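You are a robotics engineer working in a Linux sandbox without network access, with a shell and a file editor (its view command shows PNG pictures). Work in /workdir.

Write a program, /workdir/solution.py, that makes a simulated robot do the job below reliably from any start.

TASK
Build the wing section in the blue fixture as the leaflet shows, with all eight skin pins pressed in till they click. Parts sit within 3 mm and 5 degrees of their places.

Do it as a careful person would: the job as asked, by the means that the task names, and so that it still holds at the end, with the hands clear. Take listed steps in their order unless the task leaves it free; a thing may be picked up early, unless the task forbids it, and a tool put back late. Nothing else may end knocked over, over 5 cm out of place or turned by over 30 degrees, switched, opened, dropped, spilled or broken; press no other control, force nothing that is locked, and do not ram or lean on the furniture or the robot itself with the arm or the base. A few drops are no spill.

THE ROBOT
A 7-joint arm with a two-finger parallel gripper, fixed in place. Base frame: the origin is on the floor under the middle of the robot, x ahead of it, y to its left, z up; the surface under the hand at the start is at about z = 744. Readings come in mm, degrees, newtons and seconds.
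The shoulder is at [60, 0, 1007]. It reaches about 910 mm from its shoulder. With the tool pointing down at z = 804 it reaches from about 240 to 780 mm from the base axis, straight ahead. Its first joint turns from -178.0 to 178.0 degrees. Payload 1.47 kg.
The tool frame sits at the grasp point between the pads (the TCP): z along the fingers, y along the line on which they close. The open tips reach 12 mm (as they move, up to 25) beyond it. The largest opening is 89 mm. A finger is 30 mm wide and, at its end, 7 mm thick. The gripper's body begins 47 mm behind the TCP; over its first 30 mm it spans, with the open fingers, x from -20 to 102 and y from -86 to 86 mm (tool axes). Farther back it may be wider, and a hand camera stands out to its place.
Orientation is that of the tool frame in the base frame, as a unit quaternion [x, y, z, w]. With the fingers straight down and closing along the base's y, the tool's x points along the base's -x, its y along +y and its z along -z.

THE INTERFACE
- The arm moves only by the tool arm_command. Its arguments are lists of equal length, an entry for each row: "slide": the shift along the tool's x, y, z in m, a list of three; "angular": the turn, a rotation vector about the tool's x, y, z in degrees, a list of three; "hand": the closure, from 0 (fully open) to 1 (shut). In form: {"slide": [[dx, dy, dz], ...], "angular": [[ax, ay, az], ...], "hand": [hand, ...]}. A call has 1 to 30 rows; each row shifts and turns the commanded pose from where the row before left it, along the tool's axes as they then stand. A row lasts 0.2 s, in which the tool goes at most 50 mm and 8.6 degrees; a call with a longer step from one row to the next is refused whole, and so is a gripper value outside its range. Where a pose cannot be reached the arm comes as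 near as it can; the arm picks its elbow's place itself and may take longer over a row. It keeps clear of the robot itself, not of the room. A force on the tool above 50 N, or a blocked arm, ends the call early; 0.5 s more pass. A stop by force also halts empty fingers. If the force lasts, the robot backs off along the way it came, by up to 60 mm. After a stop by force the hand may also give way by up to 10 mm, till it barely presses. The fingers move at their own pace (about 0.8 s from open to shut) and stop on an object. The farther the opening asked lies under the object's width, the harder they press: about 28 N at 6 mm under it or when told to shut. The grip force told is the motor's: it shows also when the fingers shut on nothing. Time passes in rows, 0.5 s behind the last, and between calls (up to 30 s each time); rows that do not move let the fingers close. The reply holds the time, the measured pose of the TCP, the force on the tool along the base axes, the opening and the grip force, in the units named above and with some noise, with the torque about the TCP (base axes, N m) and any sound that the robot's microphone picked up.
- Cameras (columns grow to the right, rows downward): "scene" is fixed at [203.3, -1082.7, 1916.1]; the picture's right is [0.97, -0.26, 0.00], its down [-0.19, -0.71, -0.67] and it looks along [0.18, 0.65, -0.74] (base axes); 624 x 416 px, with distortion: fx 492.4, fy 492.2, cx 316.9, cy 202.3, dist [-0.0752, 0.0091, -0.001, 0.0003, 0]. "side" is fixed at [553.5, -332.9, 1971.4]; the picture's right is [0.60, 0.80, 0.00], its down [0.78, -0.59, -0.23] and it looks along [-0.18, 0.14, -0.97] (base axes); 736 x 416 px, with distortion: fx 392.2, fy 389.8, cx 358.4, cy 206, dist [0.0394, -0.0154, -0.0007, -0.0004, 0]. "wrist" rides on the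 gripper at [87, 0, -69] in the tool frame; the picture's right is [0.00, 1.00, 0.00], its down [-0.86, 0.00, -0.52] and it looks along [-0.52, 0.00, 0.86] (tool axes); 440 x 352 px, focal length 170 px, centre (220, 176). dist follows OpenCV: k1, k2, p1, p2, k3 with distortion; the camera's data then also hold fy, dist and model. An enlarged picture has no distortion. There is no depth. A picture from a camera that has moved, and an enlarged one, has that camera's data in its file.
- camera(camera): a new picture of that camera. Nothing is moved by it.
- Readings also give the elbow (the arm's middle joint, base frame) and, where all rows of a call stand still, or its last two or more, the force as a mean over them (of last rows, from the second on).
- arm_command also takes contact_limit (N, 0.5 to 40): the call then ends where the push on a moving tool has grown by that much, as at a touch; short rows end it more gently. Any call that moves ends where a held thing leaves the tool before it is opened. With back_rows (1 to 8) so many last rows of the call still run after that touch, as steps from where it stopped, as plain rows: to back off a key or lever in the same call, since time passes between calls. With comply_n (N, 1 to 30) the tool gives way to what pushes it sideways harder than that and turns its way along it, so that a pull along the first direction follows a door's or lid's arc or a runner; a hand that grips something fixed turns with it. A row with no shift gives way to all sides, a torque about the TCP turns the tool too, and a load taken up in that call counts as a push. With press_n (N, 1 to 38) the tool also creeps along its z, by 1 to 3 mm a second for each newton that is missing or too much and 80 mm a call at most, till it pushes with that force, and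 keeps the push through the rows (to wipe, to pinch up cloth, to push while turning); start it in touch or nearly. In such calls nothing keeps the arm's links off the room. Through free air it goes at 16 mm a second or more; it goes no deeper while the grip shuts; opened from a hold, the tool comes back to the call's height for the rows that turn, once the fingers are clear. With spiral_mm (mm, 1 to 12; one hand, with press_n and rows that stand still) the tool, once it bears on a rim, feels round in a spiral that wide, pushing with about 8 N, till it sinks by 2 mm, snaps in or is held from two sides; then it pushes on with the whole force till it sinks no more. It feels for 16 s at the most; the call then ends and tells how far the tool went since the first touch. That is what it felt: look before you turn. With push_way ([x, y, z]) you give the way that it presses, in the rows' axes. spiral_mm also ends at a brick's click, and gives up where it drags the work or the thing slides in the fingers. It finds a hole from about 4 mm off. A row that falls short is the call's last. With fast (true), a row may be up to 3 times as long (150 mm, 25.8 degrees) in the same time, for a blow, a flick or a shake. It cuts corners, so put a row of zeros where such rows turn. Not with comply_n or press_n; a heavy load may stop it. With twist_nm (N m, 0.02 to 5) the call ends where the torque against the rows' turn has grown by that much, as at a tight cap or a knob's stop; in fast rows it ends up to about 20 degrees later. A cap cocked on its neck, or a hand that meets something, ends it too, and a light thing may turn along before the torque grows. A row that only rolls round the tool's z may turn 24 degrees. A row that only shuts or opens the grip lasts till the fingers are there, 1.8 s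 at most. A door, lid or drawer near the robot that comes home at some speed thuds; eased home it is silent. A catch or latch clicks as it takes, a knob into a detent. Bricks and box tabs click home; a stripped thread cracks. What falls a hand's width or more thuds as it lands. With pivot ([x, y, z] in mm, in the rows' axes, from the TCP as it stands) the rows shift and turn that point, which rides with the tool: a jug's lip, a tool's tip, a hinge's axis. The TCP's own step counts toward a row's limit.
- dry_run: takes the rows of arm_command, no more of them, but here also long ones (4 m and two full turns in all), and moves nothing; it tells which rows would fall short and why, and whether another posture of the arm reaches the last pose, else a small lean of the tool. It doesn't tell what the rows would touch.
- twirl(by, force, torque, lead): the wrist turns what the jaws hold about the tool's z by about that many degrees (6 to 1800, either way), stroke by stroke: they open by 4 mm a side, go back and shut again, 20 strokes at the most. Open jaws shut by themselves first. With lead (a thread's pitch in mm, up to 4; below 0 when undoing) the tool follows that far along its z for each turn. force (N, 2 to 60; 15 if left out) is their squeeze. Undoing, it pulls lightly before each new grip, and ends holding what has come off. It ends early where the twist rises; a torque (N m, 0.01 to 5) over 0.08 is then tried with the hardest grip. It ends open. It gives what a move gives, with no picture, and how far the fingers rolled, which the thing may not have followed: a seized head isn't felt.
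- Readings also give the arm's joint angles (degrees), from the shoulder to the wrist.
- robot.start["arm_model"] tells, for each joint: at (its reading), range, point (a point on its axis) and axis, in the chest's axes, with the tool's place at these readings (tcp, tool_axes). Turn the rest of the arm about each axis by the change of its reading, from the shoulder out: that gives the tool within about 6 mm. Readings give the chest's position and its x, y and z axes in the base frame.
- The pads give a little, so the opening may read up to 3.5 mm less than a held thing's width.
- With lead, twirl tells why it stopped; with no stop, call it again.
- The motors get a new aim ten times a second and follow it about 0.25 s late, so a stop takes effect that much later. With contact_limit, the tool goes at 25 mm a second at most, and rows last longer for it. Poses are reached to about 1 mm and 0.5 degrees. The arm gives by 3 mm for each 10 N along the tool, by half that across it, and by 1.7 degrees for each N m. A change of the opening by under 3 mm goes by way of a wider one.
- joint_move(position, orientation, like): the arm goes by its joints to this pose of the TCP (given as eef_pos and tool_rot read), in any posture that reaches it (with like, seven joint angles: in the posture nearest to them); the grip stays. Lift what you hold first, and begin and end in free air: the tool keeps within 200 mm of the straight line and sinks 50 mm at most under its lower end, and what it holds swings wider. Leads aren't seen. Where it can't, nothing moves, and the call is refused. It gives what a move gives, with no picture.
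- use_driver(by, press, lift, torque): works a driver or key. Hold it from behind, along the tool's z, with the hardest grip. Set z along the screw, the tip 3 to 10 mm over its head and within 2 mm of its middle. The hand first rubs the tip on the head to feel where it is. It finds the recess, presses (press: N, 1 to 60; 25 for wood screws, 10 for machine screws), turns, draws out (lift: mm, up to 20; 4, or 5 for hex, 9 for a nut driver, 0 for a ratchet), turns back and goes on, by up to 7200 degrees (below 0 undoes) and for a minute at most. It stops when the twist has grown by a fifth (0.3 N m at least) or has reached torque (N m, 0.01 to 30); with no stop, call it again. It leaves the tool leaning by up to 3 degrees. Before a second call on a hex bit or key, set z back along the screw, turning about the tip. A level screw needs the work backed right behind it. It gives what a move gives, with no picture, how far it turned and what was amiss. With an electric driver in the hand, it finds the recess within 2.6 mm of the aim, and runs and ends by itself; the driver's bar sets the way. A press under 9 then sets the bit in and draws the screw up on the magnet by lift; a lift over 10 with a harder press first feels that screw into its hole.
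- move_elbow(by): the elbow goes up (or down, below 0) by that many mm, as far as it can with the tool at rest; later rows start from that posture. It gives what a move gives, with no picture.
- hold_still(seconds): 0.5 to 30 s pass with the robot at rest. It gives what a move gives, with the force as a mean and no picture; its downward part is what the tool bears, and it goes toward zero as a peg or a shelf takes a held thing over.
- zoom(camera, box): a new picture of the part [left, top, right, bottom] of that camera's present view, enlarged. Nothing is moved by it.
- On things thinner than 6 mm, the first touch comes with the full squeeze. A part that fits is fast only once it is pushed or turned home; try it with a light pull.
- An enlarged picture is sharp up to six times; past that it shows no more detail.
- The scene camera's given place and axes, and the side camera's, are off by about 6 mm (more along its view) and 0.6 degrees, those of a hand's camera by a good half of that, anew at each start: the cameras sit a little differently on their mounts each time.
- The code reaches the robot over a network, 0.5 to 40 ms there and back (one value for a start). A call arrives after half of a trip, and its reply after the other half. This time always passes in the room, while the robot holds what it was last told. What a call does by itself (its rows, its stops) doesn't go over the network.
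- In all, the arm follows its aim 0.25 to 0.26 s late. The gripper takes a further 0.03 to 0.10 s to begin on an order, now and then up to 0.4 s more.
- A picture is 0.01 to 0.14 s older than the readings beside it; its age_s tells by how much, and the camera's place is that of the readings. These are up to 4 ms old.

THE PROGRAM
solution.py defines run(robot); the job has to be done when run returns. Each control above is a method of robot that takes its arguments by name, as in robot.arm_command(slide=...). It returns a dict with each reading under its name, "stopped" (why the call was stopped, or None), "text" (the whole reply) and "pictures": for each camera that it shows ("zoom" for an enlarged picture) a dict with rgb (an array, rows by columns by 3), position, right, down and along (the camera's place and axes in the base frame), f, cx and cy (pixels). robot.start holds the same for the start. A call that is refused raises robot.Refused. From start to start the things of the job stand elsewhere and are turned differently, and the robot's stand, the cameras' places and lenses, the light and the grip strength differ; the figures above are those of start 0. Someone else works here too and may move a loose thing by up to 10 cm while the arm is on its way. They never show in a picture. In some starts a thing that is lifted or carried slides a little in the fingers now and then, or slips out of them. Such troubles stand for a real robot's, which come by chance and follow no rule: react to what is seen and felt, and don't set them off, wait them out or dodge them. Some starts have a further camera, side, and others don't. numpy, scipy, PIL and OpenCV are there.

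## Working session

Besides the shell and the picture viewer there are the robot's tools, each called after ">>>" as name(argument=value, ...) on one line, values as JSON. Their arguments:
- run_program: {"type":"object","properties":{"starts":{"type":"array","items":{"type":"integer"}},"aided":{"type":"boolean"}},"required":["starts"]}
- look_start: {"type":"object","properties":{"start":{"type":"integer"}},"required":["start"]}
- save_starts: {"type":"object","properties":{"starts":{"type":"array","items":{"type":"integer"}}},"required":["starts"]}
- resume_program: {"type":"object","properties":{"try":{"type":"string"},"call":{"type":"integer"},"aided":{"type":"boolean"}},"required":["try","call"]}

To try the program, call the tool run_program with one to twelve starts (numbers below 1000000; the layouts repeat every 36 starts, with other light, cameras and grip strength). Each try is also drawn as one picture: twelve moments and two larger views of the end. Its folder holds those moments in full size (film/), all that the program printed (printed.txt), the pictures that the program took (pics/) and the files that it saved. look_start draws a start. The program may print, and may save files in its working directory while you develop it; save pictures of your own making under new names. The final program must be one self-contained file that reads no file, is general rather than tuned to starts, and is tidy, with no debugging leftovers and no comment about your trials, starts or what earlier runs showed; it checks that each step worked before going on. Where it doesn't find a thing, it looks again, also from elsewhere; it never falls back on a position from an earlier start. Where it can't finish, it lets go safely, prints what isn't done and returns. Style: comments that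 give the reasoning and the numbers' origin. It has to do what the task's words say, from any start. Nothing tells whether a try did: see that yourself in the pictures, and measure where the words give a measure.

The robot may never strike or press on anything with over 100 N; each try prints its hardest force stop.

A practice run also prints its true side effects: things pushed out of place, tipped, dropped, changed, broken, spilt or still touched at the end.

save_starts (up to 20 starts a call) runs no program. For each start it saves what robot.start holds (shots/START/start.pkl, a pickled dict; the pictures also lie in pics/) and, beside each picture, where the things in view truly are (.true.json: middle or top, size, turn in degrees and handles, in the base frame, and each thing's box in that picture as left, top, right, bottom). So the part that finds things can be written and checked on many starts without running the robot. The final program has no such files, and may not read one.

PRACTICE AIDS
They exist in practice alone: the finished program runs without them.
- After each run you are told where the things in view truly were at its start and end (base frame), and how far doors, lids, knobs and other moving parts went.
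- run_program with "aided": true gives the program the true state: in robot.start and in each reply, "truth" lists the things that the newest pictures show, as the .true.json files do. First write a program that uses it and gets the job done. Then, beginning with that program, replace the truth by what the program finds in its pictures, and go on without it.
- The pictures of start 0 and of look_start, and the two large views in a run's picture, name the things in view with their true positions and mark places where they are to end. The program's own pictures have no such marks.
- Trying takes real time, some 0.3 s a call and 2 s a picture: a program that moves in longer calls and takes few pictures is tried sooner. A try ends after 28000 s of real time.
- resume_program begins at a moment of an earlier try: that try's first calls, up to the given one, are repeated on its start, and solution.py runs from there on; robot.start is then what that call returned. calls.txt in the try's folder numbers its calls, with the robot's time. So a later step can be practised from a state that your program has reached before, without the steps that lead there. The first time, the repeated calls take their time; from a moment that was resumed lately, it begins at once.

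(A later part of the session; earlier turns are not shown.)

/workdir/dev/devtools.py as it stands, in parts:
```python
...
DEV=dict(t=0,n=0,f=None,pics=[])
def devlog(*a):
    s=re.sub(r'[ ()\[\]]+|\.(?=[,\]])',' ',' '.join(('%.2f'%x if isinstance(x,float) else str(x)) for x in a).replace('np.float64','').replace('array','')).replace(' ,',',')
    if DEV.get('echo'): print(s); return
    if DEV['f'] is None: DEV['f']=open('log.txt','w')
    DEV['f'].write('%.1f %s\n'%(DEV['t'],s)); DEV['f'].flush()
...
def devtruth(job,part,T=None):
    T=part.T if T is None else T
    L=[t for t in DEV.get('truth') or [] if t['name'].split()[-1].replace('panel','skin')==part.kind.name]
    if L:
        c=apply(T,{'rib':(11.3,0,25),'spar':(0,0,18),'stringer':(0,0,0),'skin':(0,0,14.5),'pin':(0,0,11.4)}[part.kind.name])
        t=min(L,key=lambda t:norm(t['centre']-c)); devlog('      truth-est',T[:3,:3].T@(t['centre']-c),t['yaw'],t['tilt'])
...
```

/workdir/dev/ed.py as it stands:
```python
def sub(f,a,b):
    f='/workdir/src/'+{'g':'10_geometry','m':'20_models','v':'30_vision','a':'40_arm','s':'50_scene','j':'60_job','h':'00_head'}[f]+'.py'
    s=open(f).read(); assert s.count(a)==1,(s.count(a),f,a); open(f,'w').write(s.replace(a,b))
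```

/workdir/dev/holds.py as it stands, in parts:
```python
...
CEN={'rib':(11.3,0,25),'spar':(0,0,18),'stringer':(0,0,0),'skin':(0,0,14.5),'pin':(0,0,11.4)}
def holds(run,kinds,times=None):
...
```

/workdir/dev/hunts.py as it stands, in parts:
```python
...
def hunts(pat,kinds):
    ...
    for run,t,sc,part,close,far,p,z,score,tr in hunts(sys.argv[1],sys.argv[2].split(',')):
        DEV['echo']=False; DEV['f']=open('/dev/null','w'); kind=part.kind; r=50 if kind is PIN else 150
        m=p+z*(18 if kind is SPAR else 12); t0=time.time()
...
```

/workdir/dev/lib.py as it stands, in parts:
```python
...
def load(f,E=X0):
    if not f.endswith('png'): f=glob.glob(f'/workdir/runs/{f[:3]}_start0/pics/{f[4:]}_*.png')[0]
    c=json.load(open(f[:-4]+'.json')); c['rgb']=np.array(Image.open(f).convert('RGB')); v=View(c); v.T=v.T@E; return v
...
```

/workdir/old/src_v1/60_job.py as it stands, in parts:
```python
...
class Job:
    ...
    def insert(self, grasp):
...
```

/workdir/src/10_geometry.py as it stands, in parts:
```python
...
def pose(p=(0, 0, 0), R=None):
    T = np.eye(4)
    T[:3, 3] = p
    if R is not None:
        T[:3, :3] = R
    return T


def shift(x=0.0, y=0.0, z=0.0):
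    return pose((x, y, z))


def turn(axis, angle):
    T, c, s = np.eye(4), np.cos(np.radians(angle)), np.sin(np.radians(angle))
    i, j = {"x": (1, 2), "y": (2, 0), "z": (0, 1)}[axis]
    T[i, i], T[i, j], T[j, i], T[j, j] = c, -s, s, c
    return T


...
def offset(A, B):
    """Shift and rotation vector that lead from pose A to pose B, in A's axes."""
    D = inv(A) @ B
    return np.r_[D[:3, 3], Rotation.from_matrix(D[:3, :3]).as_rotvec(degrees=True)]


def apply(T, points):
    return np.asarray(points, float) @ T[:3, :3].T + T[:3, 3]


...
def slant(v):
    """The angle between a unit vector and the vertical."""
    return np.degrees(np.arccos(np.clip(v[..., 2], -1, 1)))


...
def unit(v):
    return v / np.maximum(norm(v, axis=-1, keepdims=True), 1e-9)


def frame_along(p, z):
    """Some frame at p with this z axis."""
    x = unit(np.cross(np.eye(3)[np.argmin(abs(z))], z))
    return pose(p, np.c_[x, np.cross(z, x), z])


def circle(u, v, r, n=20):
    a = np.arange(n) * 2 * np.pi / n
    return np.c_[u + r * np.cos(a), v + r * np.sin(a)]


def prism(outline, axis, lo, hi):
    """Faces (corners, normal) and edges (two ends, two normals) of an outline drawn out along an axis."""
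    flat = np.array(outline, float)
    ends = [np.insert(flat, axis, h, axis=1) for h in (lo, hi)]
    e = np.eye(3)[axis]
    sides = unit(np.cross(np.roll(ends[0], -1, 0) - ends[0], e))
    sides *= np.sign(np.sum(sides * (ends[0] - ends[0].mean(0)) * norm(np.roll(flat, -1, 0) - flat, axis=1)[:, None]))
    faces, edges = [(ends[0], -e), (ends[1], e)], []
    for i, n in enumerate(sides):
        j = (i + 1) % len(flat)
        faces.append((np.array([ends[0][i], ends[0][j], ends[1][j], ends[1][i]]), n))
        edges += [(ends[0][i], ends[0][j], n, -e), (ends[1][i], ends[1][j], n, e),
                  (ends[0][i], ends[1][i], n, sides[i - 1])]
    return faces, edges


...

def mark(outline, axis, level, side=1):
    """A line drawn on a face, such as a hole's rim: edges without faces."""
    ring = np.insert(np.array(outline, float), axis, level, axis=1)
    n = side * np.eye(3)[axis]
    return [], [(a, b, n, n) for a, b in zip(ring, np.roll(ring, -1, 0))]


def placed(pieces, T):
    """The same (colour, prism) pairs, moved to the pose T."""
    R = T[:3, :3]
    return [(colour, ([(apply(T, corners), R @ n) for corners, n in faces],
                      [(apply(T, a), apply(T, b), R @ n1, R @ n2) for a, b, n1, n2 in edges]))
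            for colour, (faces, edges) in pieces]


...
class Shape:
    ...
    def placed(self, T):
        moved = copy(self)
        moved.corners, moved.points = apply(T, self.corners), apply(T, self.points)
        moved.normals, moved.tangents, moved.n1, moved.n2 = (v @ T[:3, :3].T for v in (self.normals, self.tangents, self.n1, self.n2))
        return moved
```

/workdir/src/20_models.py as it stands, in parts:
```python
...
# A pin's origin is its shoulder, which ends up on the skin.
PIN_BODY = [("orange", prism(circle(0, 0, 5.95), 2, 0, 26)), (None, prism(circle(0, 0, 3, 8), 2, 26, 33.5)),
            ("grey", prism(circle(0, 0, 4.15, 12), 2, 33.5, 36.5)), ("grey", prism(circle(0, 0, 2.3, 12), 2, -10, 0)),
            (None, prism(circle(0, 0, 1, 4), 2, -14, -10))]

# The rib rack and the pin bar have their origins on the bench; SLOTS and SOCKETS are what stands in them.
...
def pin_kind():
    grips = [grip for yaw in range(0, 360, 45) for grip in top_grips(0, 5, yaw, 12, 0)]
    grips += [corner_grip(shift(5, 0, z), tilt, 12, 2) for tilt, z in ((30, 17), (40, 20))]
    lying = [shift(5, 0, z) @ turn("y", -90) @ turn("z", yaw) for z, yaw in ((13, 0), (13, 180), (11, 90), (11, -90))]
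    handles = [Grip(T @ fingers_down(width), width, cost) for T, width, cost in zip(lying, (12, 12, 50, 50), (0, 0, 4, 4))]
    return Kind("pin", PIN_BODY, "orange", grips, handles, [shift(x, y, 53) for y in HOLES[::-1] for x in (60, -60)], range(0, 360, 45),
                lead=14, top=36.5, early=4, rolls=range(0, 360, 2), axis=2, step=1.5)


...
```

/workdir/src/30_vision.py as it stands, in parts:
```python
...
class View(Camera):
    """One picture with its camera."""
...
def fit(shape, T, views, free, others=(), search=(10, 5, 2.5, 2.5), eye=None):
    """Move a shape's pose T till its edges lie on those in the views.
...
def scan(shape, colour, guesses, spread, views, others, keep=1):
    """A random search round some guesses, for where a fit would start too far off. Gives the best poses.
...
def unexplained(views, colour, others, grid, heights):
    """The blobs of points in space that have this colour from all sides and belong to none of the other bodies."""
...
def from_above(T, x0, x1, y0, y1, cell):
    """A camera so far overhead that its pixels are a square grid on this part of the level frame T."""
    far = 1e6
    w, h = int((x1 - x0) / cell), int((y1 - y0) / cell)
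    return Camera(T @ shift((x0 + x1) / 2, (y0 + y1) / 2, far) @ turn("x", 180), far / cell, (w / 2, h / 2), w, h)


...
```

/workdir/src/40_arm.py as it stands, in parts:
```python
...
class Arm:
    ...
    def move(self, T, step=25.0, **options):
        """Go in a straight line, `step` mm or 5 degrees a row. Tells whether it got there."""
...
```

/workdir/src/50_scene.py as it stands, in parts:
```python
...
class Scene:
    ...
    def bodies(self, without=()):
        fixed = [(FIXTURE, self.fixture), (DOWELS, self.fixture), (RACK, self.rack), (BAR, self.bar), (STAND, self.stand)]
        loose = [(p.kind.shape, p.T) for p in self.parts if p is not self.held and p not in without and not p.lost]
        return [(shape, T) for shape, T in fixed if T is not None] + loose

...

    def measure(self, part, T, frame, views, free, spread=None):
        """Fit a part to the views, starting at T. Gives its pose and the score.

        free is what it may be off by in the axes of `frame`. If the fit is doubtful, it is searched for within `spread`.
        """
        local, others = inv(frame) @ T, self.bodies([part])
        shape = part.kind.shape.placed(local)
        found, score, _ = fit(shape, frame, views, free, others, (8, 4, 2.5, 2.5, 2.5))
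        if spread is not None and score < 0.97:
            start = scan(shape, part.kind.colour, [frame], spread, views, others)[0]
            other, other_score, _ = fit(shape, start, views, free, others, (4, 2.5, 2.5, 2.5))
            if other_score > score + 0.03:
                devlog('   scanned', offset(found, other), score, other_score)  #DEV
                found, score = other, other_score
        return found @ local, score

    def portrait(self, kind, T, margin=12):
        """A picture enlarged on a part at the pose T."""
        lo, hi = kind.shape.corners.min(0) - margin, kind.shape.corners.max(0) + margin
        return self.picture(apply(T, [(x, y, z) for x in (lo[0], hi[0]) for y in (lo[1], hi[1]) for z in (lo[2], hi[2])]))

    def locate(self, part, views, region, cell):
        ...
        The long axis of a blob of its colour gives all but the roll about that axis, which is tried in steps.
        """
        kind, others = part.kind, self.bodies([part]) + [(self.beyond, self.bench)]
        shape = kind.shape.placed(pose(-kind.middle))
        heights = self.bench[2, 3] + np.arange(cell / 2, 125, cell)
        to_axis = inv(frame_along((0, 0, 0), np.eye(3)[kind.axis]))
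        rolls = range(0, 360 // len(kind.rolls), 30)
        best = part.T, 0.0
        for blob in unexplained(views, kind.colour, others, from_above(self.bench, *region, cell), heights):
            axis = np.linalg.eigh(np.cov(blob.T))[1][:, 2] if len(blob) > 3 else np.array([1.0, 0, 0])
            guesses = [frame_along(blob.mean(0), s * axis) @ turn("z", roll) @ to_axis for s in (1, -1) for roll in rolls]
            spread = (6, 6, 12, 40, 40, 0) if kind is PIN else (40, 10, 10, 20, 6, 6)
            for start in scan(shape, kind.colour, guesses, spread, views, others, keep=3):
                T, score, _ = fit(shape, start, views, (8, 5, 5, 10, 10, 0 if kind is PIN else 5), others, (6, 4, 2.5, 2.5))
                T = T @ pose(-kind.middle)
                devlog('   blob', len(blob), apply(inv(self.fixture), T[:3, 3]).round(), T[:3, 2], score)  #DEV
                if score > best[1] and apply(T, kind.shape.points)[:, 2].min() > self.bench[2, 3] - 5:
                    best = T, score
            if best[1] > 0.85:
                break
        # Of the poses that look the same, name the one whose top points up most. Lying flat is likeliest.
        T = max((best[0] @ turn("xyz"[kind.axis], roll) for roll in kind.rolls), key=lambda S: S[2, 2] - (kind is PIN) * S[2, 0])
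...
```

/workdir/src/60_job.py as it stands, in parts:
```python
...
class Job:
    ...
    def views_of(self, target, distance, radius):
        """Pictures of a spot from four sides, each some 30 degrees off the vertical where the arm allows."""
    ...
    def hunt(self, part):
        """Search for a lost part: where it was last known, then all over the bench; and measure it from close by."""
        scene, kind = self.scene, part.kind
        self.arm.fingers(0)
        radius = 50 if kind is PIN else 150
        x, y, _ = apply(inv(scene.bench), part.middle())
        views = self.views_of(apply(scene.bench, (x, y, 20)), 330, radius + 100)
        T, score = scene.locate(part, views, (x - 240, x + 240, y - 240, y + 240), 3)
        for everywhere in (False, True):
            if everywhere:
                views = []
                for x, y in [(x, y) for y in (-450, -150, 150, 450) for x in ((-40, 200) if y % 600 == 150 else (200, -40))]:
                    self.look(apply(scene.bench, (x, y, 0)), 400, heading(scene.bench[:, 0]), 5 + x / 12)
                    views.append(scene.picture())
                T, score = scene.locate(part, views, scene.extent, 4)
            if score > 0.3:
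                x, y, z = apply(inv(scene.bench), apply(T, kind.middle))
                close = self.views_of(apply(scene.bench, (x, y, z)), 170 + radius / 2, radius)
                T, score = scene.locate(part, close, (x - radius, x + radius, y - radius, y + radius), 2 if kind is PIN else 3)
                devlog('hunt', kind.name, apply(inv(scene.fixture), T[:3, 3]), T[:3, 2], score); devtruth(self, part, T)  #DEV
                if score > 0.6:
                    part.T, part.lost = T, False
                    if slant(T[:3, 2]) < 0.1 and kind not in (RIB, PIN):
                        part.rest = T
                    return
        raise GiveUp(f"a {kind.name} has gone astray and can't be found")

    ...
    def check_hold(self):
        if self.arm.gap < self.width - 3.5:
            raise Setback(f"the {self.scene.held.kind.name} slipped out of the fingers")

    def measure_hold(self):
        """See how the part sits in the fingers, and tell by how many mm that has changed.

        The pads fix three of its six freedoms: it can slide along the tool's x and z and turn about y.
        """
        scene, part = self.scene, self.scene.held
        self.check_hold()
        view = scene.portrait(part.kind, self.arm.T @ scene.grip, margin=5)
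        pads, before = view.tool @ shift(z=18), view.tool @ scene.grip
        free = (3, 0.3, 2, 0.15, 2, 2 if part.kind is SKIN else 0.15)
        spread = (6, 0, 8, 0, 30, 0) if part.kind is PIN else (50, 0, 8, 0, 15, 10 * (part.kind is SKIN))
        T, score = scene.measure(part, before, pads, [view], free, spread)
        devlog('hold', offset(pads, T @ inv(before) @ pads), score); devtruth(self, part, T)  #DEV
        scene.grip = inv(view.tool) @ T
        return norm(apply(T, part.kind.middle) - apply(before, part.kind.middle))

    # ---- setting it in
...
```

View /workdir/pics/s1.png

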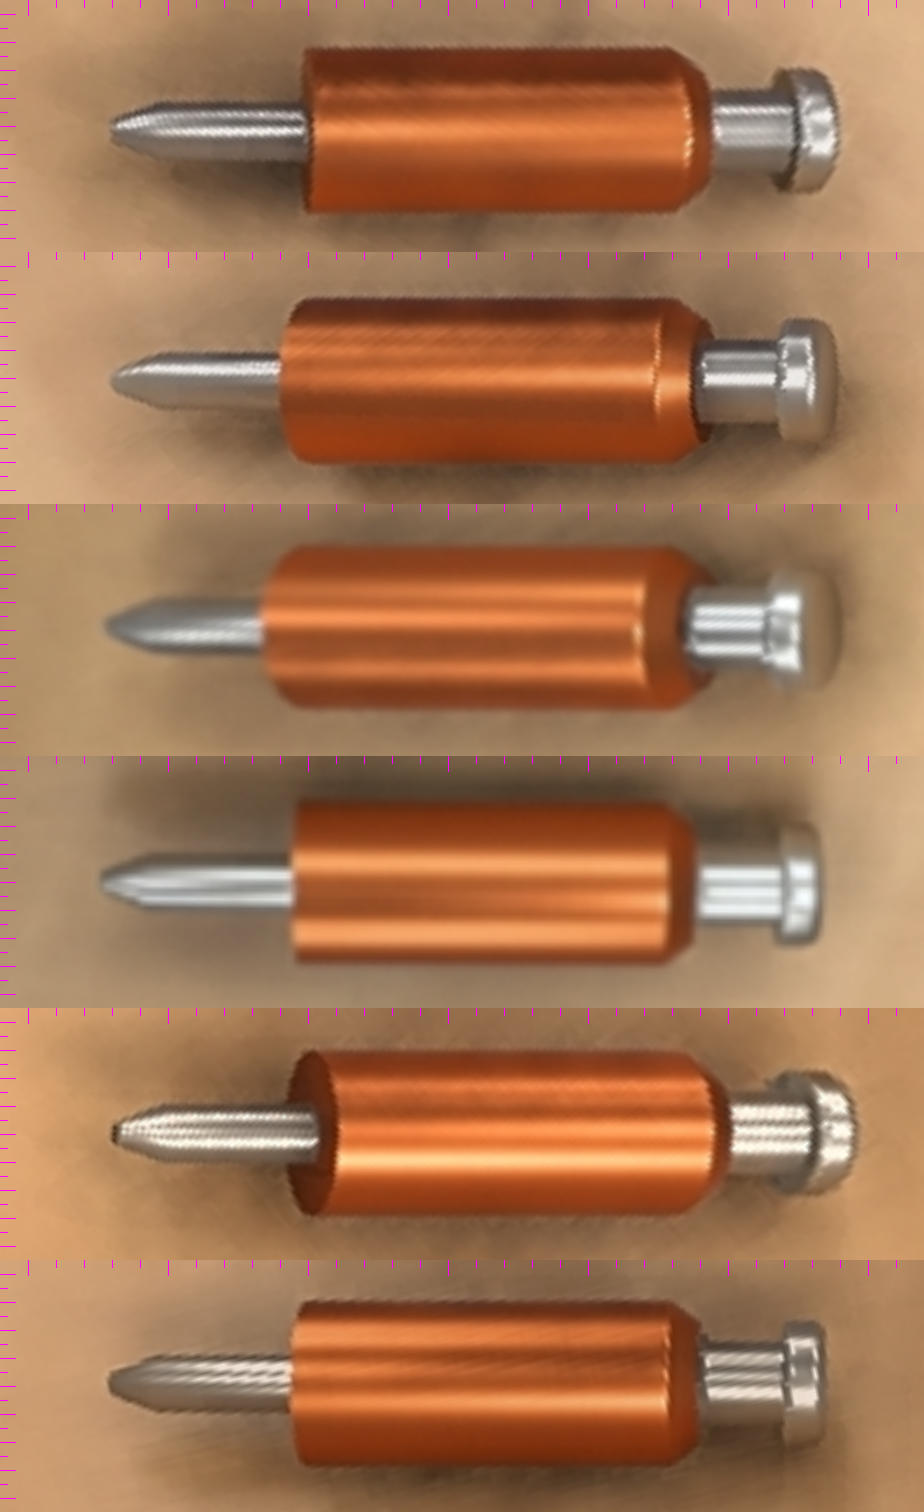

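```bash
cd /workdir; python3 - <<'E'
import json
for t in json.load(open('shots/0/pics/000_side.true.json'))['things']:
    if 'pin' in t['name']: print(t); break
exec(open('dev/ed.py').read())
sub('g','''def prism(outline, axis, lo, hi):
    """Faces (corners, normal) and edges (two ends, two normals) of an outline drawn out along an axis."""
    flat = np.array(outline, float)
    ends = [np.insert(flat, axis, h, axis=1) for h in (lo, hi)]
    e = np.eye(3)[axis]
    sides = unit(np.cross(np.roll(ends[0], -1, 0) - ends[0], e))
''','''def prism(outline, axis, lo, hi, taper=1.0):
    """Faces (corners, normal) and edges (two ends, two normals) of an outline drawn out along an axis."""
    flat = np.array(outline, float)
    ends = [np.insert(flat, axis, lo, axis=1), np.insert(taper * flat, axis, hi, axis=1)]
    e = np.eye(3)[axis]
    sides = unit(np.cross(np.roll(ends[0], -1, 0) - ends[0], ends[1] - ends[0]))
''')
sub('g','''def mark(''','''def cone(z0, z1, r0, r1, n):
    return prism(circle(0, 0, r0, n), 2, z0, z1, r1 / r0)


def mark(''')
sub('m','''PIN_BODY = [("orange", prism(circle(0, 0, 5.95), 2, 0, 26)), (None, prism(circle(0, 0, 3, 8), 2, 26, 33.5)),
            ("grey", prism(circle(0, 0, 4.15, 12), 2, 33.5, 36.5)), ("grey", prism(circle(0, 0, 2.3, 12), 2, -10, 0)),
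            (None, prism(circle(0, 0, 1, 4), 2, -14, -10))]
''','''PIN_BODY = [("grey", cone(-13.8, -10.3, 0.7, 2, 8)), ("grey", cone(-10.3, 0, 2, 2, 10)), ("orange", cone(0, 26.6, 5.95, 5.95, 20)),
            ("orange", cone(26.6, 28.7, 5.95, 4.3, 14)), ("grey", cone(28.7, 34.7, 3, 3, 10)), ("grey", cone(34.7, 37.6, 4.35, 4.35, 14))]
''')
sub('m','lead=14, top=36.5,','lead=14, top=37.6,')
sub('s','''        for blob in unexplained(views, kind.colour, others, from_above(self.bench, *region, cell), heights):
            axis = np.linalg.eigh(np.cov(blob.T))[1][:, 2] if len(blob) > 3 else np.array([1.0, 0, 0])
            guesses = [frame_along(blob.mean(0), s * axis) @ turn("z", roll) @ to_axis for s in (1, -1) for roll in rolls]
            spread = (6, 6, 12, 40, 40, 0) if kind is PIN else (40, 10, 10, 20, 6, 6)
            for start in scan(shape, kind.colour, guesses, spread, views, others, keep=3):
''','''        spread = {PIN: (6, 6, 12, 40, 40, 0), SKIN: (8, 8, 8, 15, 15, 10)}.get(kind, (40, 10, 10, 20, 6, 6))
        for blob in unexplained(views, "red" if kind is SKIN else kind.colour, others, from_above(self.bench, *region, cell), heights):
            if kind is SKIN:  # much on the bench is white, but only its knob is red
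                groups = [[pose(blob.mean(0) - (0, 0, 13)) @ turn("z", a) for a in range(0, 180, 15)]]
            else:
                axis = np.linalg.eigh(np.cov(blob.T))[1][:, 2] if len(blob) > 3 else np.array([1.0, 0, 0])
                groups = [[frame_along(blob.mean(0), s * axis) @ turn("z", roll) @ to_axis for roll in rolls] for s in (1, -1)]
            for start in [T for guesses in groups for T in scan(shape, kind.colour, guesses, spread, views, others, keep=2)]:
''')
E
sed -i "s/DEV\['echo'\]=False/DEV['echo']=len(sys.argv)>3/" dev/hunts.py
python3 dev/hunts.py 013 skin,pin v| cut -c1-170
```

```text
{'name': 'skin pin', 'centre': [274.0, -552.0, 771.0], 'size': [12.0, 12.0, 51.0], 'yaw': 0.0, 'tilt': 0, 'foot_top_z': [746.0, 797.0], 'box': [237, 265, 244, 270]}
 blob 562 -3. -378. -6  -0.74 -0.67 -0.02 0.73
 blob 562 -30. -377. -5  0.74 0.68 -0.02 0.65
 flat 0.73 0.73
013_start50 593.1 pin old [  -4. -378.   -6.] [-0.7 -0.7  0. ] 0.75 truth -0.13 0.41 0.21 133.00 90 | new [  -3. -378.   -6.] [-0.74 -0.68  0.  ] 0.73 3.9s
 blob 472 94. -224. -7  -0.72 -0.7 0.02 0.58
 blob 472 67. -224. -6  0.71 0.7 -0.03 0.66
 flat 0.68 0.66
013_start53 468.5 pin old [  67. -224.   -6.] [ 0.7  0.7 -0. ] 0.68 truth -0.74 -0.11 0.16 135.00 90 | new [  67. -224.   -6.] [ 0.71  0.7  -0.  ] 0.68 3.9s
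 blob 608 133. -198. -6  -0.17 -0.99 -0.02 0.70
 blob 608 110. -214. -8  0.18 0.98 0.12 0.56
 flat 0.70 0.70
013_start53 526.3 pin old [ 111. -214.   -6.] [ 0.2  1.  -0. ] 0.67 truth -0.74 0.12 3.24 -9.00 90 | new [ 133. -198.   -6.] [-0.17 -0.99  0.  ] 0.7 4.0s
 blob 621 135. -199. -3  -0.21 -0.96 -0.19 0.56
 blob 621 113. -214. -10  0.16 0.96 0.23 0.54
 flat 0.59 0.56
013_start53 582.1 pin old [ 113. -214.   -6.] [ 0.2  1.  -0. ] 0.7 truth -0.74 -0.45 -0.4 170.00 90 | new [ 134. -199.   -6.] [-0.17 -0.98  0.  ] 0.59 3.9s
 blob 578 132. -198. -6  -0.18 -0.98 -0.04 0.67
 blob 578 110. -214. -8  0.18 0.98 0.08 0.56
 flat 0.67 0.67
013_start53 639.6 pin old [ 111. -214.   -6.] [ 0.2  1.  -0. ] 0.63 truth -0.74 -0.67 2.73 -9.00 90 | new [ 132. -198.   -6.] [-0.17 -0.99 -0.  ] 0.67 3.9s
 blob 634 136. -199. -3  -0.2 -0.97 -0.16 0.59
 blob 634 114. -214. -10  0.14 0.96 0.26 0.55
 flat 0.60 0.59
013_start53 693.9 pin old [ 114. -214.   -6.] [0.2 1.  0. ] 0.68 truth -0.74 0.25 -0.45 170.00 90 | new [ 135. -199.   -6.] [-0.17 -0.99 -0.  ] 0.6 3.9s
 blob 466 8. -323. -12  0. -0. 1  0.91
 blob 466 8. -323. -12  0. -0. 1  0.91
 flat 0.91 0.91
013_start54 439.4 skin old [   8. -323.  -10.] [ 0. -0.  1.] 0.79 truth -0.27 0.62 -3.02 4.00 0 | new [   8. -323.  -12.] [ 0. -0.  1.] 0.91 3.2s
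 blob 514 118. -252. -7  -0.48 -0.88 0.01 0.72
 blob 514 105. -276. -7  0.48 0.87 0.03 0.61
 flat 0.71 0.72
013_start54 553.7 pin old [ 118. -252.   -6.] [-0.5 -0.9  0. ] 0.71 truth -24.34 40.7 198.87 0.00 0 | new [ 118. -252.   -6.] [-0.48 -0.88 -0.  ] 0.71 4.1s
 blob 484 116. -399. -5  -0.92 0.38 -0.09 0.59
 blob 484 91. -389. -7  0.93 -0.36 0.01 0.66
 flat 0.67 0.66
013_start54 662.6 pin old [  91. -390.   -6.] [ 0.9 -0.4  0. ] 0.65 truth 0.66 0.77 -0.48 68.00 90 | new [  91. -389.   -6.] [ 0.93 -0.37 -0.  ] 0.67 3.2s
 blob 470 110. -410. -7  -0.93 0.36 -0.01 0.69
 blob 470 84. -400. -9  0.93 -0.34 0.1 0.55
 flat 0.69 0.69
013_start54 719.9 pin old [ 110. -410.   -6.] [-0.9  0.4  0. ] 0.66 truth 0.66 -0.12 0.46 -111.00 90 | new [ 110. -410.   -6.] [-0.93  0.36 -0.  ] 0.69 3.9s
 blob 475 -25. -357. -11  -0. -0. 1  0.95
 blob 475 -25. -357. -11  -0. -0. 1  0.95
 flat 0.95 0.95
013_start77 606.5 skin old [  -9. -358.   -2.] [0.  0.1 1. ] 0.57 truth -15.62 -0.77 -10.11 -1.00 0 | new [ -25. -357.  -12.] [0. 0. 1.] 0.95 3.0s
 blob 496 -26. -357. -12  0. -0. 1  0.95
 blob 496 -26. -357. -12  0. -0. 1  0.94
 flat 0.95 0.95
013_start77 655.4 skin old [ -26. -357.  -12.] [ 0. -0.  1.] 0.95 truth -0.74 0.31 -0.4 -1.00 0 | new [ -26. -357.  -12.] [-0. -0.  1.] 0.95 3.2s
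 blob 218 -55. -457. 7  -0.27 0.02 0.96 0.55
 blob 218 -63. -455. 38  0.23 -0.04 -0.97 0.56
 flat 0.38 0.56
013_start77 756.2 pin old [ -56. -457.   12.] [-0.3  0.   1. ] 0.69 truth -0.58 0.05 0.09 3.00 17 | new [ -63. -455.   38.] [ 0.23 -0.04 -0.97] 0.56 3.3s
 blob 559 50. -243. -6  -0.38 0.93 -0. 0.63
 blob 559 61. -218. -5  0.37 -0.93 -0.03 0.68
 flat 0.69 0.68
013_start83 580.6 pin old [  61. -218.   -6.] [ 0.4 -0.9  0. ] 0.73 truth -0.73 0.42 0.36 22.00 90 | new [  61. -218.   -6.] [ 0.37 -0.93 -0.  ] 0.69 3.5s
```

```bash
cd /workdir; cat > dev/u4.py <<'E'
exec(open('dev/hunts.py').read().rsplit('if __name__',1)[0])
def small(v,k):
    w,h=int(v.w*k),int(v.h*k); k=w/v.w
    n=View(dict(rgb=cv2.resize(v.rgb,(w,h),interpolation=cv2.INTER_AREA),right=v.T[:3,0],down=v.T[:3,1],along=v.T[:3,2],position=v.T[:3,3],f=v.f*k,cx=v.centre[0]*k,cy=v.centre[1]*h/v.h),v.cast); n.hand=v.hand; return n
DEV['echo']=False; DEV['f']=open('/dev/null','w')
for run,t,sc,part,close,far,p,z,score,tr in hunts('013',['pin']):
    others=sc.bodies([part]); shape=PIN.shape.placed(pose(-PIN.middle)); T=sc.fixture@frame_along(p,sc.fixture[:3,:3].T@unit(z))@pose(PIN.middle)
    out=[]
    for k in (1,.625,.5):
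        V=[small(v,k) for v in close]; o=[]
        for S in (T,T@turn('x',180)):
            S,s,_=fit(shape,S,V,(8,5,5,10,10,0),others,(6,4,2.5,2.5)); s2=np.mean([fit(shape,S,[v],(.5,.5,.5,1,1,0),others,(2.5,2.5))[1] for v in V]); o+=[s,s2]
        out.append('k%.2f joint %.2f %.2f each %.2f %.2f'%(k,o[0],o[2],o[1],o[3]))
    print(run[4:],t,round(close[0].f),' | '.join(out))
E
python3 dev/u4.py
```

```text
start50 593.1 582 k1.00 joint 0.71 0.51 each 0.74 0.51 | k0.62 joint 0.76 0.67 each 0.76 0.68 | k0.50 joint 0.77 0.68 each 0.77 0.68
start53 468.5 543 k1.00 joint 0.70 0.54 each 0.73 0.56 | k0.62 joint 0.72 0.61 each 0.74 0.63 | k0.50 joint 0.75 0.65 each 0.76 0.66
start53 526.3 545 k1.00 joint 0.63 0.55 each 0.64 0.57 | k0.62 joint 0.67 0.71 each 0.68 0.77 | k0.50 joint 0.68 0.76 each 0.69 0.77
start53 582.1 545 k1.00 joint 0.69 0.54 each 0.76 0.54 | k0.62 joint 0.73 0.66 each 0.76 0.69 | k0.50 joint 0.75 0.70 each 0.78 0.69
start53 639.6 540 k1.00 joint 0.60 0.55 each 0.64 0.57 | k0.62 joint 0.65 0.72 each 0.67 0.76 | k0.50 joint 0.68 0.73 each 0.69 0.76
start53 693.9 543 k1.00 joint 0.67 0.50 each 0.72 0.53 | k0.62 joint 0.72 0.61 each 0.76 0.65 | k0.50 joint 0.74 0.67 each 0.76 0.69
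start54 553.7 681 k1.00 joint 0.70 0.54 each 0.74 0.56 | k0.62 joint 0.74 0.65 each 0.75 0.67 | k0.50 joint 0.75 0.68 each 0.77 0.69
start54 662.6 635 k1.00 joint 0.67 0.51 each 0.73 0.53 | k0.62 joint 0.71 0.60 each 0.75 0.62 | k0.50 joint 0.74 0.64 each 0.76 0.67
start54 719.9 630 k1.00 joint 0.70 0.50 each 0.72 0.52 | k0.62 joint 0.72 0.58 each 0.76 0.63 | k0.50 joint 0.73 0.66 each 0.76 0.69
start77 756.2 614 k1.00 joint 0.64 0.50 each 0.73 0.50 | k0.62 joint 0.72 0.62 each 0.76 0.60 | k0.50 joint 0.74 0.63 each 0.78 0.65
start83 580.6 571 k1.00 joint 0.68 0.53 each 0.73 0.56 | k0.62 joint 0.72 0.66 each 0.76 0.68 | k0.50 joint 0.73 0.68 each 0.75 0.69
```

```bash
cd /workdir; python3 - <<'E'
exec(open('dev/ed.py').read())
sub('j','''close = self.views_of(apply(scene.bench, (x, y, z)), 170 + radius / 2, radius)''','''close = self.views_of(apply(scene.bench, (x, y, z)), 170 + radius / 2, max(radius, 90))''')
sub('j','''        """See how the part sits in the fingers, and tell by how many mm that has changed.

        The pads fix three of its six freedoms: it can slide along the tool's x and z and turn about y.
        """
        scene, part = self.scene, self.scene.held
        self.check_hold()
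        view = scene.portrait(part.kind, self.arm.T @ scene.grip, margin=5)
        pads, before = view.tool @ shift(z=18), view.tool @ scene.grip
        free = (3, 0.3, 2, 0.15, 2, 2 if part.kind is SKIN else 0.15)
        spread = (6, 0, 8, 0, 30, 0) if part.kind is PIN else (50, 0, 8, 0, 15, 10 * (part.kind is SKIN))
        T, score = scene.measure(part, before, pads, [view], free, spread)
        devlog('hold', offset(pads, T @ inv(before) @ pads), score); devtruth(self, part, T)  #DEV
        scene.grip = inv(view.tool) @ T
        return norm(apply(T, part.kind.middle) - apply(before, part.kind.middle))
''','''        """See how the part sits in the fingers, and tell by how many mm that has changed."""
        scene, kind, before = self.scene, self.scene.held.kind, self.scene.grip
        self.check_hold()
        view = scene.portrait(kind, self.arm.T @ before, margin=5)
        scene.grip, score = scene.in_fingers(view)
        devlog('hold', offset(shift(z=18), scene.grip @ inv(before) @ shift(z=18)), score); devtruth(self, scene.held, view.tool @ scene.grip)  #DEV
        return norm(apply(scene.grip, kind.middle) - apply(before, kind.middle))
''')
sub('s','''    def measure(self, part, T, frame, views, free, spread=None):
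        """Fit a part to the views, starting at T. Gives its pose and the score.

        free is what it may be off by in the axes of `frame`. If the fit is doubtful, it is searched for within `spread`.
        """
        local, others = inv(frame) @ T, self.bodies([part])
        shape = part.kind.shape.placed(local)
        found, score, _ = fit(shape, frame, views, free, others, (8, 4, 2.5, 2.5, 2.5))
        if spread is not None and score < 0.97:
            start = scan(shape, part.kind.colour, [frame], spread, views, others)[0]
            other, other_score, _ = fit(shape, start, views, free, others, (4, 2.5, 2.5, 2.5))
            if other_score > score + 0.03:
                devlog('   scanned', offset(found, other), score, other_score)  #DEV
                found, score = other, other_score
        return found @ local, score
''','''    def measure(self, part, T, frame, views, free, spread=None, likely=()):
        """Fit a part to the views, starting at T. Gives its pose and the score.

        free is what it may be off by in the axes of `frame`. Larger moves are tried too: the `likely` ones, and
        a search within `spread`. They have to fit clearly better, the more so the larger they are.
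        """
        local, others = inv(frame) @ T, self.bodies([part])
        shape = part.kind.shape.placed(local)
        fits = [fit(shape, frame, views, free, others, (8, 4, 2.5, 2.5, 2.5))]
        fits += [fit(shape, frame @ move, views, free, others, (8, 4, 2.5, 2.5)) for move in likely]
        if spread is not None:
            start = scan(shape, part.kind.colour, [frame], spread, views, others)[0]
            fits.append(fit(shape, start, views, free, others, (4, 2.5, 2.5, 2.5)))
        found, score, _ = max(fits, key=lambda f: f[1] - 0.025 * (f is not fits[0]) - 0.001 * norm(offset(frame, f[0])))
        if found is not fits[0][0]: devlog('   scanned', offset(fits[0][0], found), fits[0][1], score)  #DEV
        return found @ local, score

    def in_fingers(self, view):
        """The held part's pose in the tool's frame, and the score.

        The pads fix three of its six freedoms: it can slide along the tool's x and z and turn about y.
        Its weight pulls it down, which is nearly along the camera's view and easily taken for a smaller move.
        """
        kind, pads = self.held.kind, view.tool @ shift(z=18)
        free = (3, 0.3, 2, 0.15, 2, 2 if kind is SKIN else 0.15)
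        spread = (6, 0, 8, 0, 30, 0) if kind is PIN else (50, 0, 8, 0, 15, 10 * (kind is SKIN))
        down = -pads[2, :3] * (1, 0, 1)
        likely = [pose(slide * down) @ turn("y", pitch) for slide in (4, 8, 12, 16) for pitch in (0, -4, 4)]
        T, score = self.measure(self.held, view.tool @ self.grip, pads, [view], free, spread, likely)
        return inv(view.tool) @ T, score
''')
E
cat > dev/h2.py <<'E'
exec(open('dev/holds.py').read().rsplit('if __name__',1)[0])
DEV['echo']=False; DEV['f']=open('/dev/null','w')
from multiprocessing import Pool
kinds=sys.argv[2].split(','); step=int(sys.argv[3]) if len(sys.argv)>3 else 1
def one(run):
    out=[]
    for i,(t,v,sc,pads,before,c,score,err,tilt) in enumerate(holds(run,kinds)):
        name=sc.held.kind.name; big=norm((err-(1.3*(name=='rib'),0,0))[[0,2]])>2.5
        if i%step and not big: continue
        t0=time.time(); G,s=sc.in_fingers(v); T=v.tool@G; e=T[:3,:3].T@(c-apply(T,CEN[name]))
        out.append((run,t,name,score,err,s,e,float(tilt),slant(T[:3,2]),time.time()-t0))
    return out
runs=[f.split('/')[1] for p in sys.argv[1].split(',') for f in sorted(glob.glob(f'runs/{p}*/log.txt')) if '012_start41' not in f]
cv2.setNumThreads(1)
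R=sum(Pool(2).map(one,runs,1),[])
for k in kinds:
    A=[r for r in R if r[2]==k]
    if not A: continue
    E0=np.array([r[4] for r in A]); E1=np.array([r[6] for r in A]); m0,m1=np.median(E0,0),np.median(E1,0)
    print(k,len(A),'old',m0,np.percentile(abs(E0-m0),90,axis=0),np.median([r[3] for r in A]),'new',m1,np.percentile(abs(E1-m1),90,axis=0),np.median([r[5] for r in A]).round(2),'time',np.mean([r[9] for r in A]).round(1))
    for r in A:
        if abs(r[4]-m0).max()>2.2 or abs(r[6]-m1).max()>2.2: print('  ',r[0],r[1],'old',r[3],(r[4]-m0).round(1),'new',round(r[5],2),(r[6]-m1).round(1),'tilt',r[7],round(r[8]))
E
export OMP_NUM_THREADS=1 OPENBLAS_NUM_THREADS=1; time python3 dev/h2.py 011,012,013 rib 6
```

```text
rib 202 old [ 1.07 -0.01 -1.15] [3.94 0.66 6.76] 0.86 new [ 0.91 -0.01 -0.45] [3.43 0.66 2.73] 0.88 time 0.9
   011_start17 61.7 old 0.87 [-0.7 -0.5 -2.6] new 0.88 [-0.  -0.4  0.2] tilt 2.0 2
   011_start17 88.3 old 0.87 [-0.7  0.  -2.9] new 0.91 [0.1 0.1 0.5] tilt 3.0 3
   011_start17 93.0 old 0.81 [ 1.3 -0.2 -2.3] new 0.89 [ 0.5 -0.1 -0.1] tilt 1.0 0
   011_start4 64.0 old 0.81 [-3.3  0.2 -0.8] new 0.82 [-3.1  0.3 -2.6] tilt 0.0 0
   011_start4 85.1 old 0.78 [-2.4  0.5 -0.2] new 0.78 [-2.4  0.4 -0.8] tilt 0.0 1
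   011_start4 89.6 old 0.83 [-2.6  0.6 -0.8] new 0.83 [-2.5  0.6 -1.5] tilt 0.0 1
   011_start4 111.5 old 0.78 [-3.1  0.8 -0.7] new 0.78 [-2.8  0.7 -1.8] tilt 0.0 1
   011_start4 115.7 old 0.83 [-2.8  0.  -0.4] new 0.84 [-2.5  0.  -0.8] tilt 0.0 1
   011_start4 138.5 old 0.78 [-3.1  0.2 -0.8] new 0.77 [-2.7  0.2 -2.5] tilt 0.0 0
   011_start4 143.7 old 0.81 [-2.9 -0.2 -1. ] new 0.81 [-2.7 -0.2 -1.6] tilt 0.0 1
   011_start4 168.3 old 0.82 [ 0.2 -0.1 -1.5] new 0.83 [-2.8 -0.1 -1.4] tilt 0.0 1
   012_start37 61.6 old 0.79 [-2.9  0.4 -1.8] new 0.86 [-0.5  0.3 -0.6] tilt 0.0 0
   012_start37 85.7 old 0.86 [ 0.1  0.6 -2. ] new 0.86 [ 0.3  0.6 -2.7] tilt 0.0 1
   012_start37 109.1 old 0.77 [-5.7  0.5 -1.5] new 0.82 [ 0.4  0.4 -0.5] tilt 0.0 1
   012_start37 135.7 old 0.86 [-2.8  0.6 -1.4] new 0.89 [-0.4  0.5 -0.7] tilt 0.0 0
   012_start37 208.0 old 0.82 [-2.4  0.1 -1.2] new 0.82 [-2.2  0.1 -1.9] tilt 0.0 1
   012_start37 212.1 old 0.78 [-5.5  0.6 -1.4] new 0.78 [-5.4  0.6 -2.1] tilt 0.0 0
   012_start38 164.2 old 0.87 [ 3.2 -0.6  3. ] new 0.87 [ 3.3 -0.6  2.3] tilt 6.0 1
   012_start38 165.6 old 0.87 [ 3.6 -0.5  2.6] new 0.91 [ 0.4 -0.6  1. ] tilt 6.0 6
   012_start38 168.5 old 0.86 [ 3.3 -0.6  2.5] new 0.86 [ 3.4 -0.6  1.8] tilt 6.0 1
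   012_start38 169.9 old 0.86 [ 2.9 -0.7  2.9] new 0.86 [ 3.1 -0.7  2.2] tilt 6.0 1
   012_start38 172.5 old 0.87 [4.  0.1 3.2] new 0.87 [4.1 0.1 2.5] tilt 6.0 1
   012_start38 173.9 old 0.87 [ 3.5 -0.   3.1] new 0.87 [ 3.7 -0.   2.4] tilt 6.0 0
   012_start38 176.6 old 0.84 [ 3.2 -0.4  3.4] new 0.89 [ 0.2 -0.4  3.1] tilt 6.0 4
   012_start38 178.1 old 0.86 [ 3.9 -0.5  2.8] new 0.86 [ 4.  -0.5  2.1] tilt 6.0 0
   012_start38 181.2 old 0.87 [ 2.9 -0.9  1.1] new 0.87 [ 3.1 -0.9  0.4] tilt 2.0 1
   012_start38 185.2 old 0.83 [ 3.  -0.3  0.9] new 0.89 [ 0.2 -0.3  0.6] tilt 5.0 4
   012_start40 114.6 old 0.85 [ 0.5 -0.4  2.9] new 0.85 [ 0.7 -0.4  2.2] tilt 1.0 0
   012_start40 126.7 old 0.82 [ 0.3 -0.4  2.9] new 0.82 [ 0.4 -0.4  2.2] tilt 3.0 2
   012_start40 220.3 old 0.91 [ 0.4 -0.1  2.5] new 0.91 [ 0.6 -0.1  1.8] tilt 0.0 0
   012_start40 247.0 old 0.86 [-0.7 -0.3  3.9] new 0.86 [-0.5 -0.3  3.2] tilt 1.0 1
   012_start40 272.6 old 0.91 [-1.   0.2  2.5] new 0.91 [-0.8  0.2  1.8] tilt 0.0 0
   012_start42 96.2 old 0.89 [-2.5  0.   0.5] new 0.89 [-2.3  0.  -0.2] tilt 0.0 1
   012_start42 99.8 old 0.88 [-2.5  0.4  0.7] new 0.91 [-0.8  0.4  0.9] tilt 1.0 1
   012_start42 259.7 old 0.9 [-2.6 -0.3  0.8] new 0.9 [-2.5 -0.3  0.1] tilt 0.0 1
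   012_start44 154.4 old 0.62 [-2.7 -0.6 -4.6] new 0.65 [-2.  -0.5 -5.7] tilt 62.0 60
   012_start44 159.7 old 0.71 [12.6 -0.2 -0.6] new 0.71 [12.7 -0.2 -1.3] tilt 19.0 8
   012_start44 163.5 old 0.81 [12.9 -0.3 -1.4] new 0.85 [ 9.8 -0.3  4.9] tilt 3.0 2
   012_start44 164.9 old 0.8 [11.4 -0.5 -0.4] new 0.8 [11.6 -0.5 -1.1] tilt 3.0 3
   012_start44 167.7 old 0.82 [10.8 -0.5 -1.5] new 0.82 [11.  -0.5 -2.2] tilt 3.0 1
   012_start44 169.0 old 0.82 [ 9.9  0.2 -1.2] new 0.82 [10.   0.2 -1.9] tilt 3.0 1
   012_start44 171.8 old 0.85 [10.  -0.2 -1.7] new 0.85 [10.2 -0.2 -2.4] tilt 3.0 1
   012_start44 173.3 old 0.81 [ 9.9 -0.3 -2. ] new 0.81 [10.1 -0.3 -2.7] tilt 3.0 1
   012_start44 176.2 old 0.83 [10.2 -0.2 -2. ] new 0.83 [10.3 -0.2 -2.7] tilt 3.0 1
   012_start44 177.7 old 0.82 [ 9.2 -0.2 -2.1] new 0.82 [ 9.4 -0.2 -2.8] tilt 3.0 1
   012_start44 180.5 old 0.81 [ 9.2 -0.2 -1.6] new 0.81 [ 9.4 -0.2 -2.3] tilt 3.0 1
   012_start44 181.9 old 0.79 [ 9.4 -0.5 -2. ] new 0.79 [ 9.6 -0.5 -2.7] tilt 3.0 1
   012_start44 184.6 old 0.81 [ 9.2 -0.2 -3. ] new 0.81 [ 9.4 -0.2 -3.7] tilt 3.0 1
   012_start44 186.0 old 0.78 [ 8.9 -0.  -3.1] new 0.78 [ 9.1 -0.  -3.8] tilt 3.0 1
   012_start44 188.7 old 0.81 [ 8.8 -0.2 -2.1] new 0.81 [ 9.  -0.2 -2.8] tilt 3.0 1
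   012_start44 190.3 old 0.77 [ 9.   0.1 -1.8] new 0.77 [ 9.1  0.1 -2.5] tilt 3.0 1
   012_start44 192.6 old 0.8 [ 9.4 -1.  -1.8] new 0.84 [ 7.1 -1.   6.4] tilt 3.0 5
   012_start44 238.9 old 0.64 [  0.2  -0.4 -11.7] new 0.91 [-0.5 -0.2  0.6] tilt 0.0 0
   012_start44 242.6 old 0.77 [ 0.9 -0.6 -9.3] new 0.88 [ 0.2 -0.6  0.3] tilt 0.0 0
   012_start44 244.0 old 0.77 [ 0.3 -0.6 -8.4] new 0.87 [-0.4 -0.6 -0. ] tilt 0.0 0
   012_start44 246.7 old 0.75 [ 1.   0.  -7.6] new 0.89 [0.1 0.1 0.4] tilt 0.0 0
   012_start44 248.1 old 0.78 [ 0.2 -0.6 -8.2] new 0.87 [-0.  -0.6 -0.1] tilt 0.0 0
   012_start44 250.9 old 0.79 [ 0.5 -0.5 -8.1] new 0.9 [ 0.1 -0.5  0.4] tilt 0.0 0
   012_start44 252.3 old 0.8 [ 0.   0.2 -7.9] new 0.86 [-0.1  0.2  0.6] tilt 0.0 0
   012_start44 255.1 old 0.81 [ 0.6 -0.3 -6.5] new 0.89 [-0.  -0.4  0.6] tilt 0.0 0
   012_start44 256.5 old 0.82 [-0.7 -0.4 -6.9] new 0.89 [ 0.  -0.5  1.1] tilt 1.0 0
   012_start44 258.9 old 0.8 [ 0.5  0.2 -7.2] new 0.88 [-0.   0.1  0.4] tilt 3.0 3
   012_start44 260.1 old 0.81 [ 0.4 -0.7 -6.6] new 0.87 [-0.2 -0.7  1. ] tilt 3.0 3
   012_start44 262.9 old 0.83 [ 0.6 -0.4 -5.5] new 0.88 [ 0.1 -0.5  0.5] tilt 1.0 0
   012_start44 264.2 old 0.84 [ 0.3  0.2 -5.4] new 0.9 [ 0.4  0.2 -0.3] tilt 1.0 1
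   012_start44 267.1 old 0.8 [-1.2  0.1 -2.7] new 0.89 [0.  0.1 0.4] tilt 1.0 0
   012_start45 145.2 old 0.76 [ 0.1 -0.4  2.2] new 0.76 [ 0.3 -0.4  1.5] tilt 0.0 1
   013_start48 214.4 old 0.86 [-2.5 -0.3 -0.5] new 0.86 [-2.4 -0.3 -1.2] tilt 0.0 1
   013_start48 219.4 old 0.87 [-2.3  0.4 -0.6] new 0.87 [-2.2  0.4 -1.3] tilt 0.0 1
   013_start48 241.3 old 0.76 [ 4.6  0.4 -6.8] new 0.89 [-1.5  0.3 -0.4] tilt 0.0 0
   013_start48 244.6 old 0.73 [ 3.9  0.1 -6.4] new 0.77 [ 1.1  0.  -4.9] tilt 3.0 2
   013_start48 246.5 old 0.77 [ 2.3 -0.  -5.9] new 0.77 [ 2.5 -0.  -6.6] tilt 3.0 2
   013_start48 249.1 old 0.81 [ 0.5  0.1 -5.9] new 0.89 [-0.1  0.1 -5.4] tilt 2.0 1
   013_start48 250.4 old 0.79 [ 0.8  0.2 -5.9] new 0.84 [ 0.3  0.3 -3.8] tilt 2.0 1
   013_start48 252.9 old 0.79 [ 0.7  0.2 -4.8] new 0.83 [0.9 0.2 0.3] tilt 2.0 1
   013_start48 254.2 old 0.85 [-0.8  0.5 -4.7] new 0.85 [-0.6  0.5 -5.4] tilt 2.0 1
   013_start48 257.1 old 0.86 [ 0.3  0.5 -6.1] new 0.86 [ 0.5  0.5 -6.8] tilt 0.0 0
   013_start48 258.8 old 0.89 [-2.4  0.1 -0. ] new 0.89 [-1.2  0.2  0. ] tilt 0.0 0
   013_start48 281.9 old 0.87 [-2.9  0.5  0.4] new 0.87 [-2.7  0.5 -0.3] tilt 0.0 1
   013_start49 104.7 old 0.89 [-2.9 -0.1 -0.6] new 0.89 [-2.7 -0.1 -1.3] tilt 1.0 1
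   013_start49 109.5 old 0.88 [-2.9  0.2 -1.2] new 0.88 [-2.7  0.2 -1.9] tilt 0.0 1
   013_start49 348.6 old 0.75 [  1.6  -0.5 -10.4] new 0.92 [ 0.1 -0.5 -0.3] tilt 1.0 0
   013_start49 350.7 old 0.77 [  1.4   0.1 -10. ] new 0.91 [-0.2  0.1 -0.4] tilt 0.0 1
   013_start49 353.3 old 0.76 [  1.1   0.2 -10.4] new 0.93 [-0.3  0.2 -0.6] tilt 1.0 0
   013_start49 354.7 old 0.76 [ 0.2  0.1 -9.8] new 0.94 [-0.4  0.1 -0.3] tilt 0.0 0
   013_start49 357.3 old 0.8 [ 0.9  0.3 -8. ] new 0.92 [ 0.   0.3 -0.3] tilt 0.0 0
   013_start49 358.8 old 0.8 [ 1.  0. -8.] new 0.91 [ 0.   0.1 -0.7] tilt 1.0 0
   013_start49 361.4 old 0.81 [ 0.9 -1.  -8. ] new 0.89 [-0.4 -0.9 -2.8] tilt 0.0 1
   013_start49 362.8 old 0.82 [ 1.1  0.3 -7.2] new 0.92 [0.2 0.4 0.3] tilt 0.0 0
   013_start49 365.6 old 0.83 [ 0.7  0.2 -7.5] new 0.91 [-0.1  0.2  0.1] tilt 0.0 0
   013_start49 367.0 old 0.82 [ 1.1 -0.2 -7.5] new 0.9 [ 0.4 -0.1 -0.1] tilt 0.0 0
   013_start49 369.9 old 0.81 [ 1.  -0.4 -6.4] new 0.81 [ 1.2 -0.4 -7.1] tilt 1.0 1
   013_start49 371.6 old 0.83 [ 0.9 -0.  -6.8] new 0.83 [ 1.  -0.  -7.5] tilt 1.0 0
   013_start49 375.0 old 0.81 [ 0.4  0.2 -6.4] new 0.86 [-0.5  0.3 -0.3] tilt 1.0 1
   013_start49 378.9 old 0.81 [ 1.3 -0.7 -5.2] new 0.89 [-0.5 -0.7  0. ] tilt 0.0 0
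   013_start49 380.4 old 0.82 [ 0.8  0.1 -4.7] new 0.91 [0.  0.4 0.4] tilt 0.0 0
   013_start49 383.4 old 0.82 [ 2.3  0.3 -3.9] new 0.91 [ 0.1  0.4 -0.4] tilt 0.0 0
   013_start54 188.9 old 0.85 [ 0.4  0.4 -2.6] new 0.85 [ 0.6  0.4 -3.3] tilt 0.0 1
   013_start54 209.0 old 0.85 [-2.2  0.4 -1.3] new 0.85 [-2.1  0.4 -2. ] tilt 0.0 0
   013_start54 213.1 old 0.85 [-0.1 -0.2 -2.4] new 0.92 [-0.9 -0.2 -1.2] tilt 0.0 0
   013_start77 195.1 old 0.83 [ 0.6 -0.6 -1.6] new 0.83 [ 0.7 -0.6 -2.3] tilt 0.0 0
real	1m43.904s
user	3m14.192s
sys	0m8.216s
```

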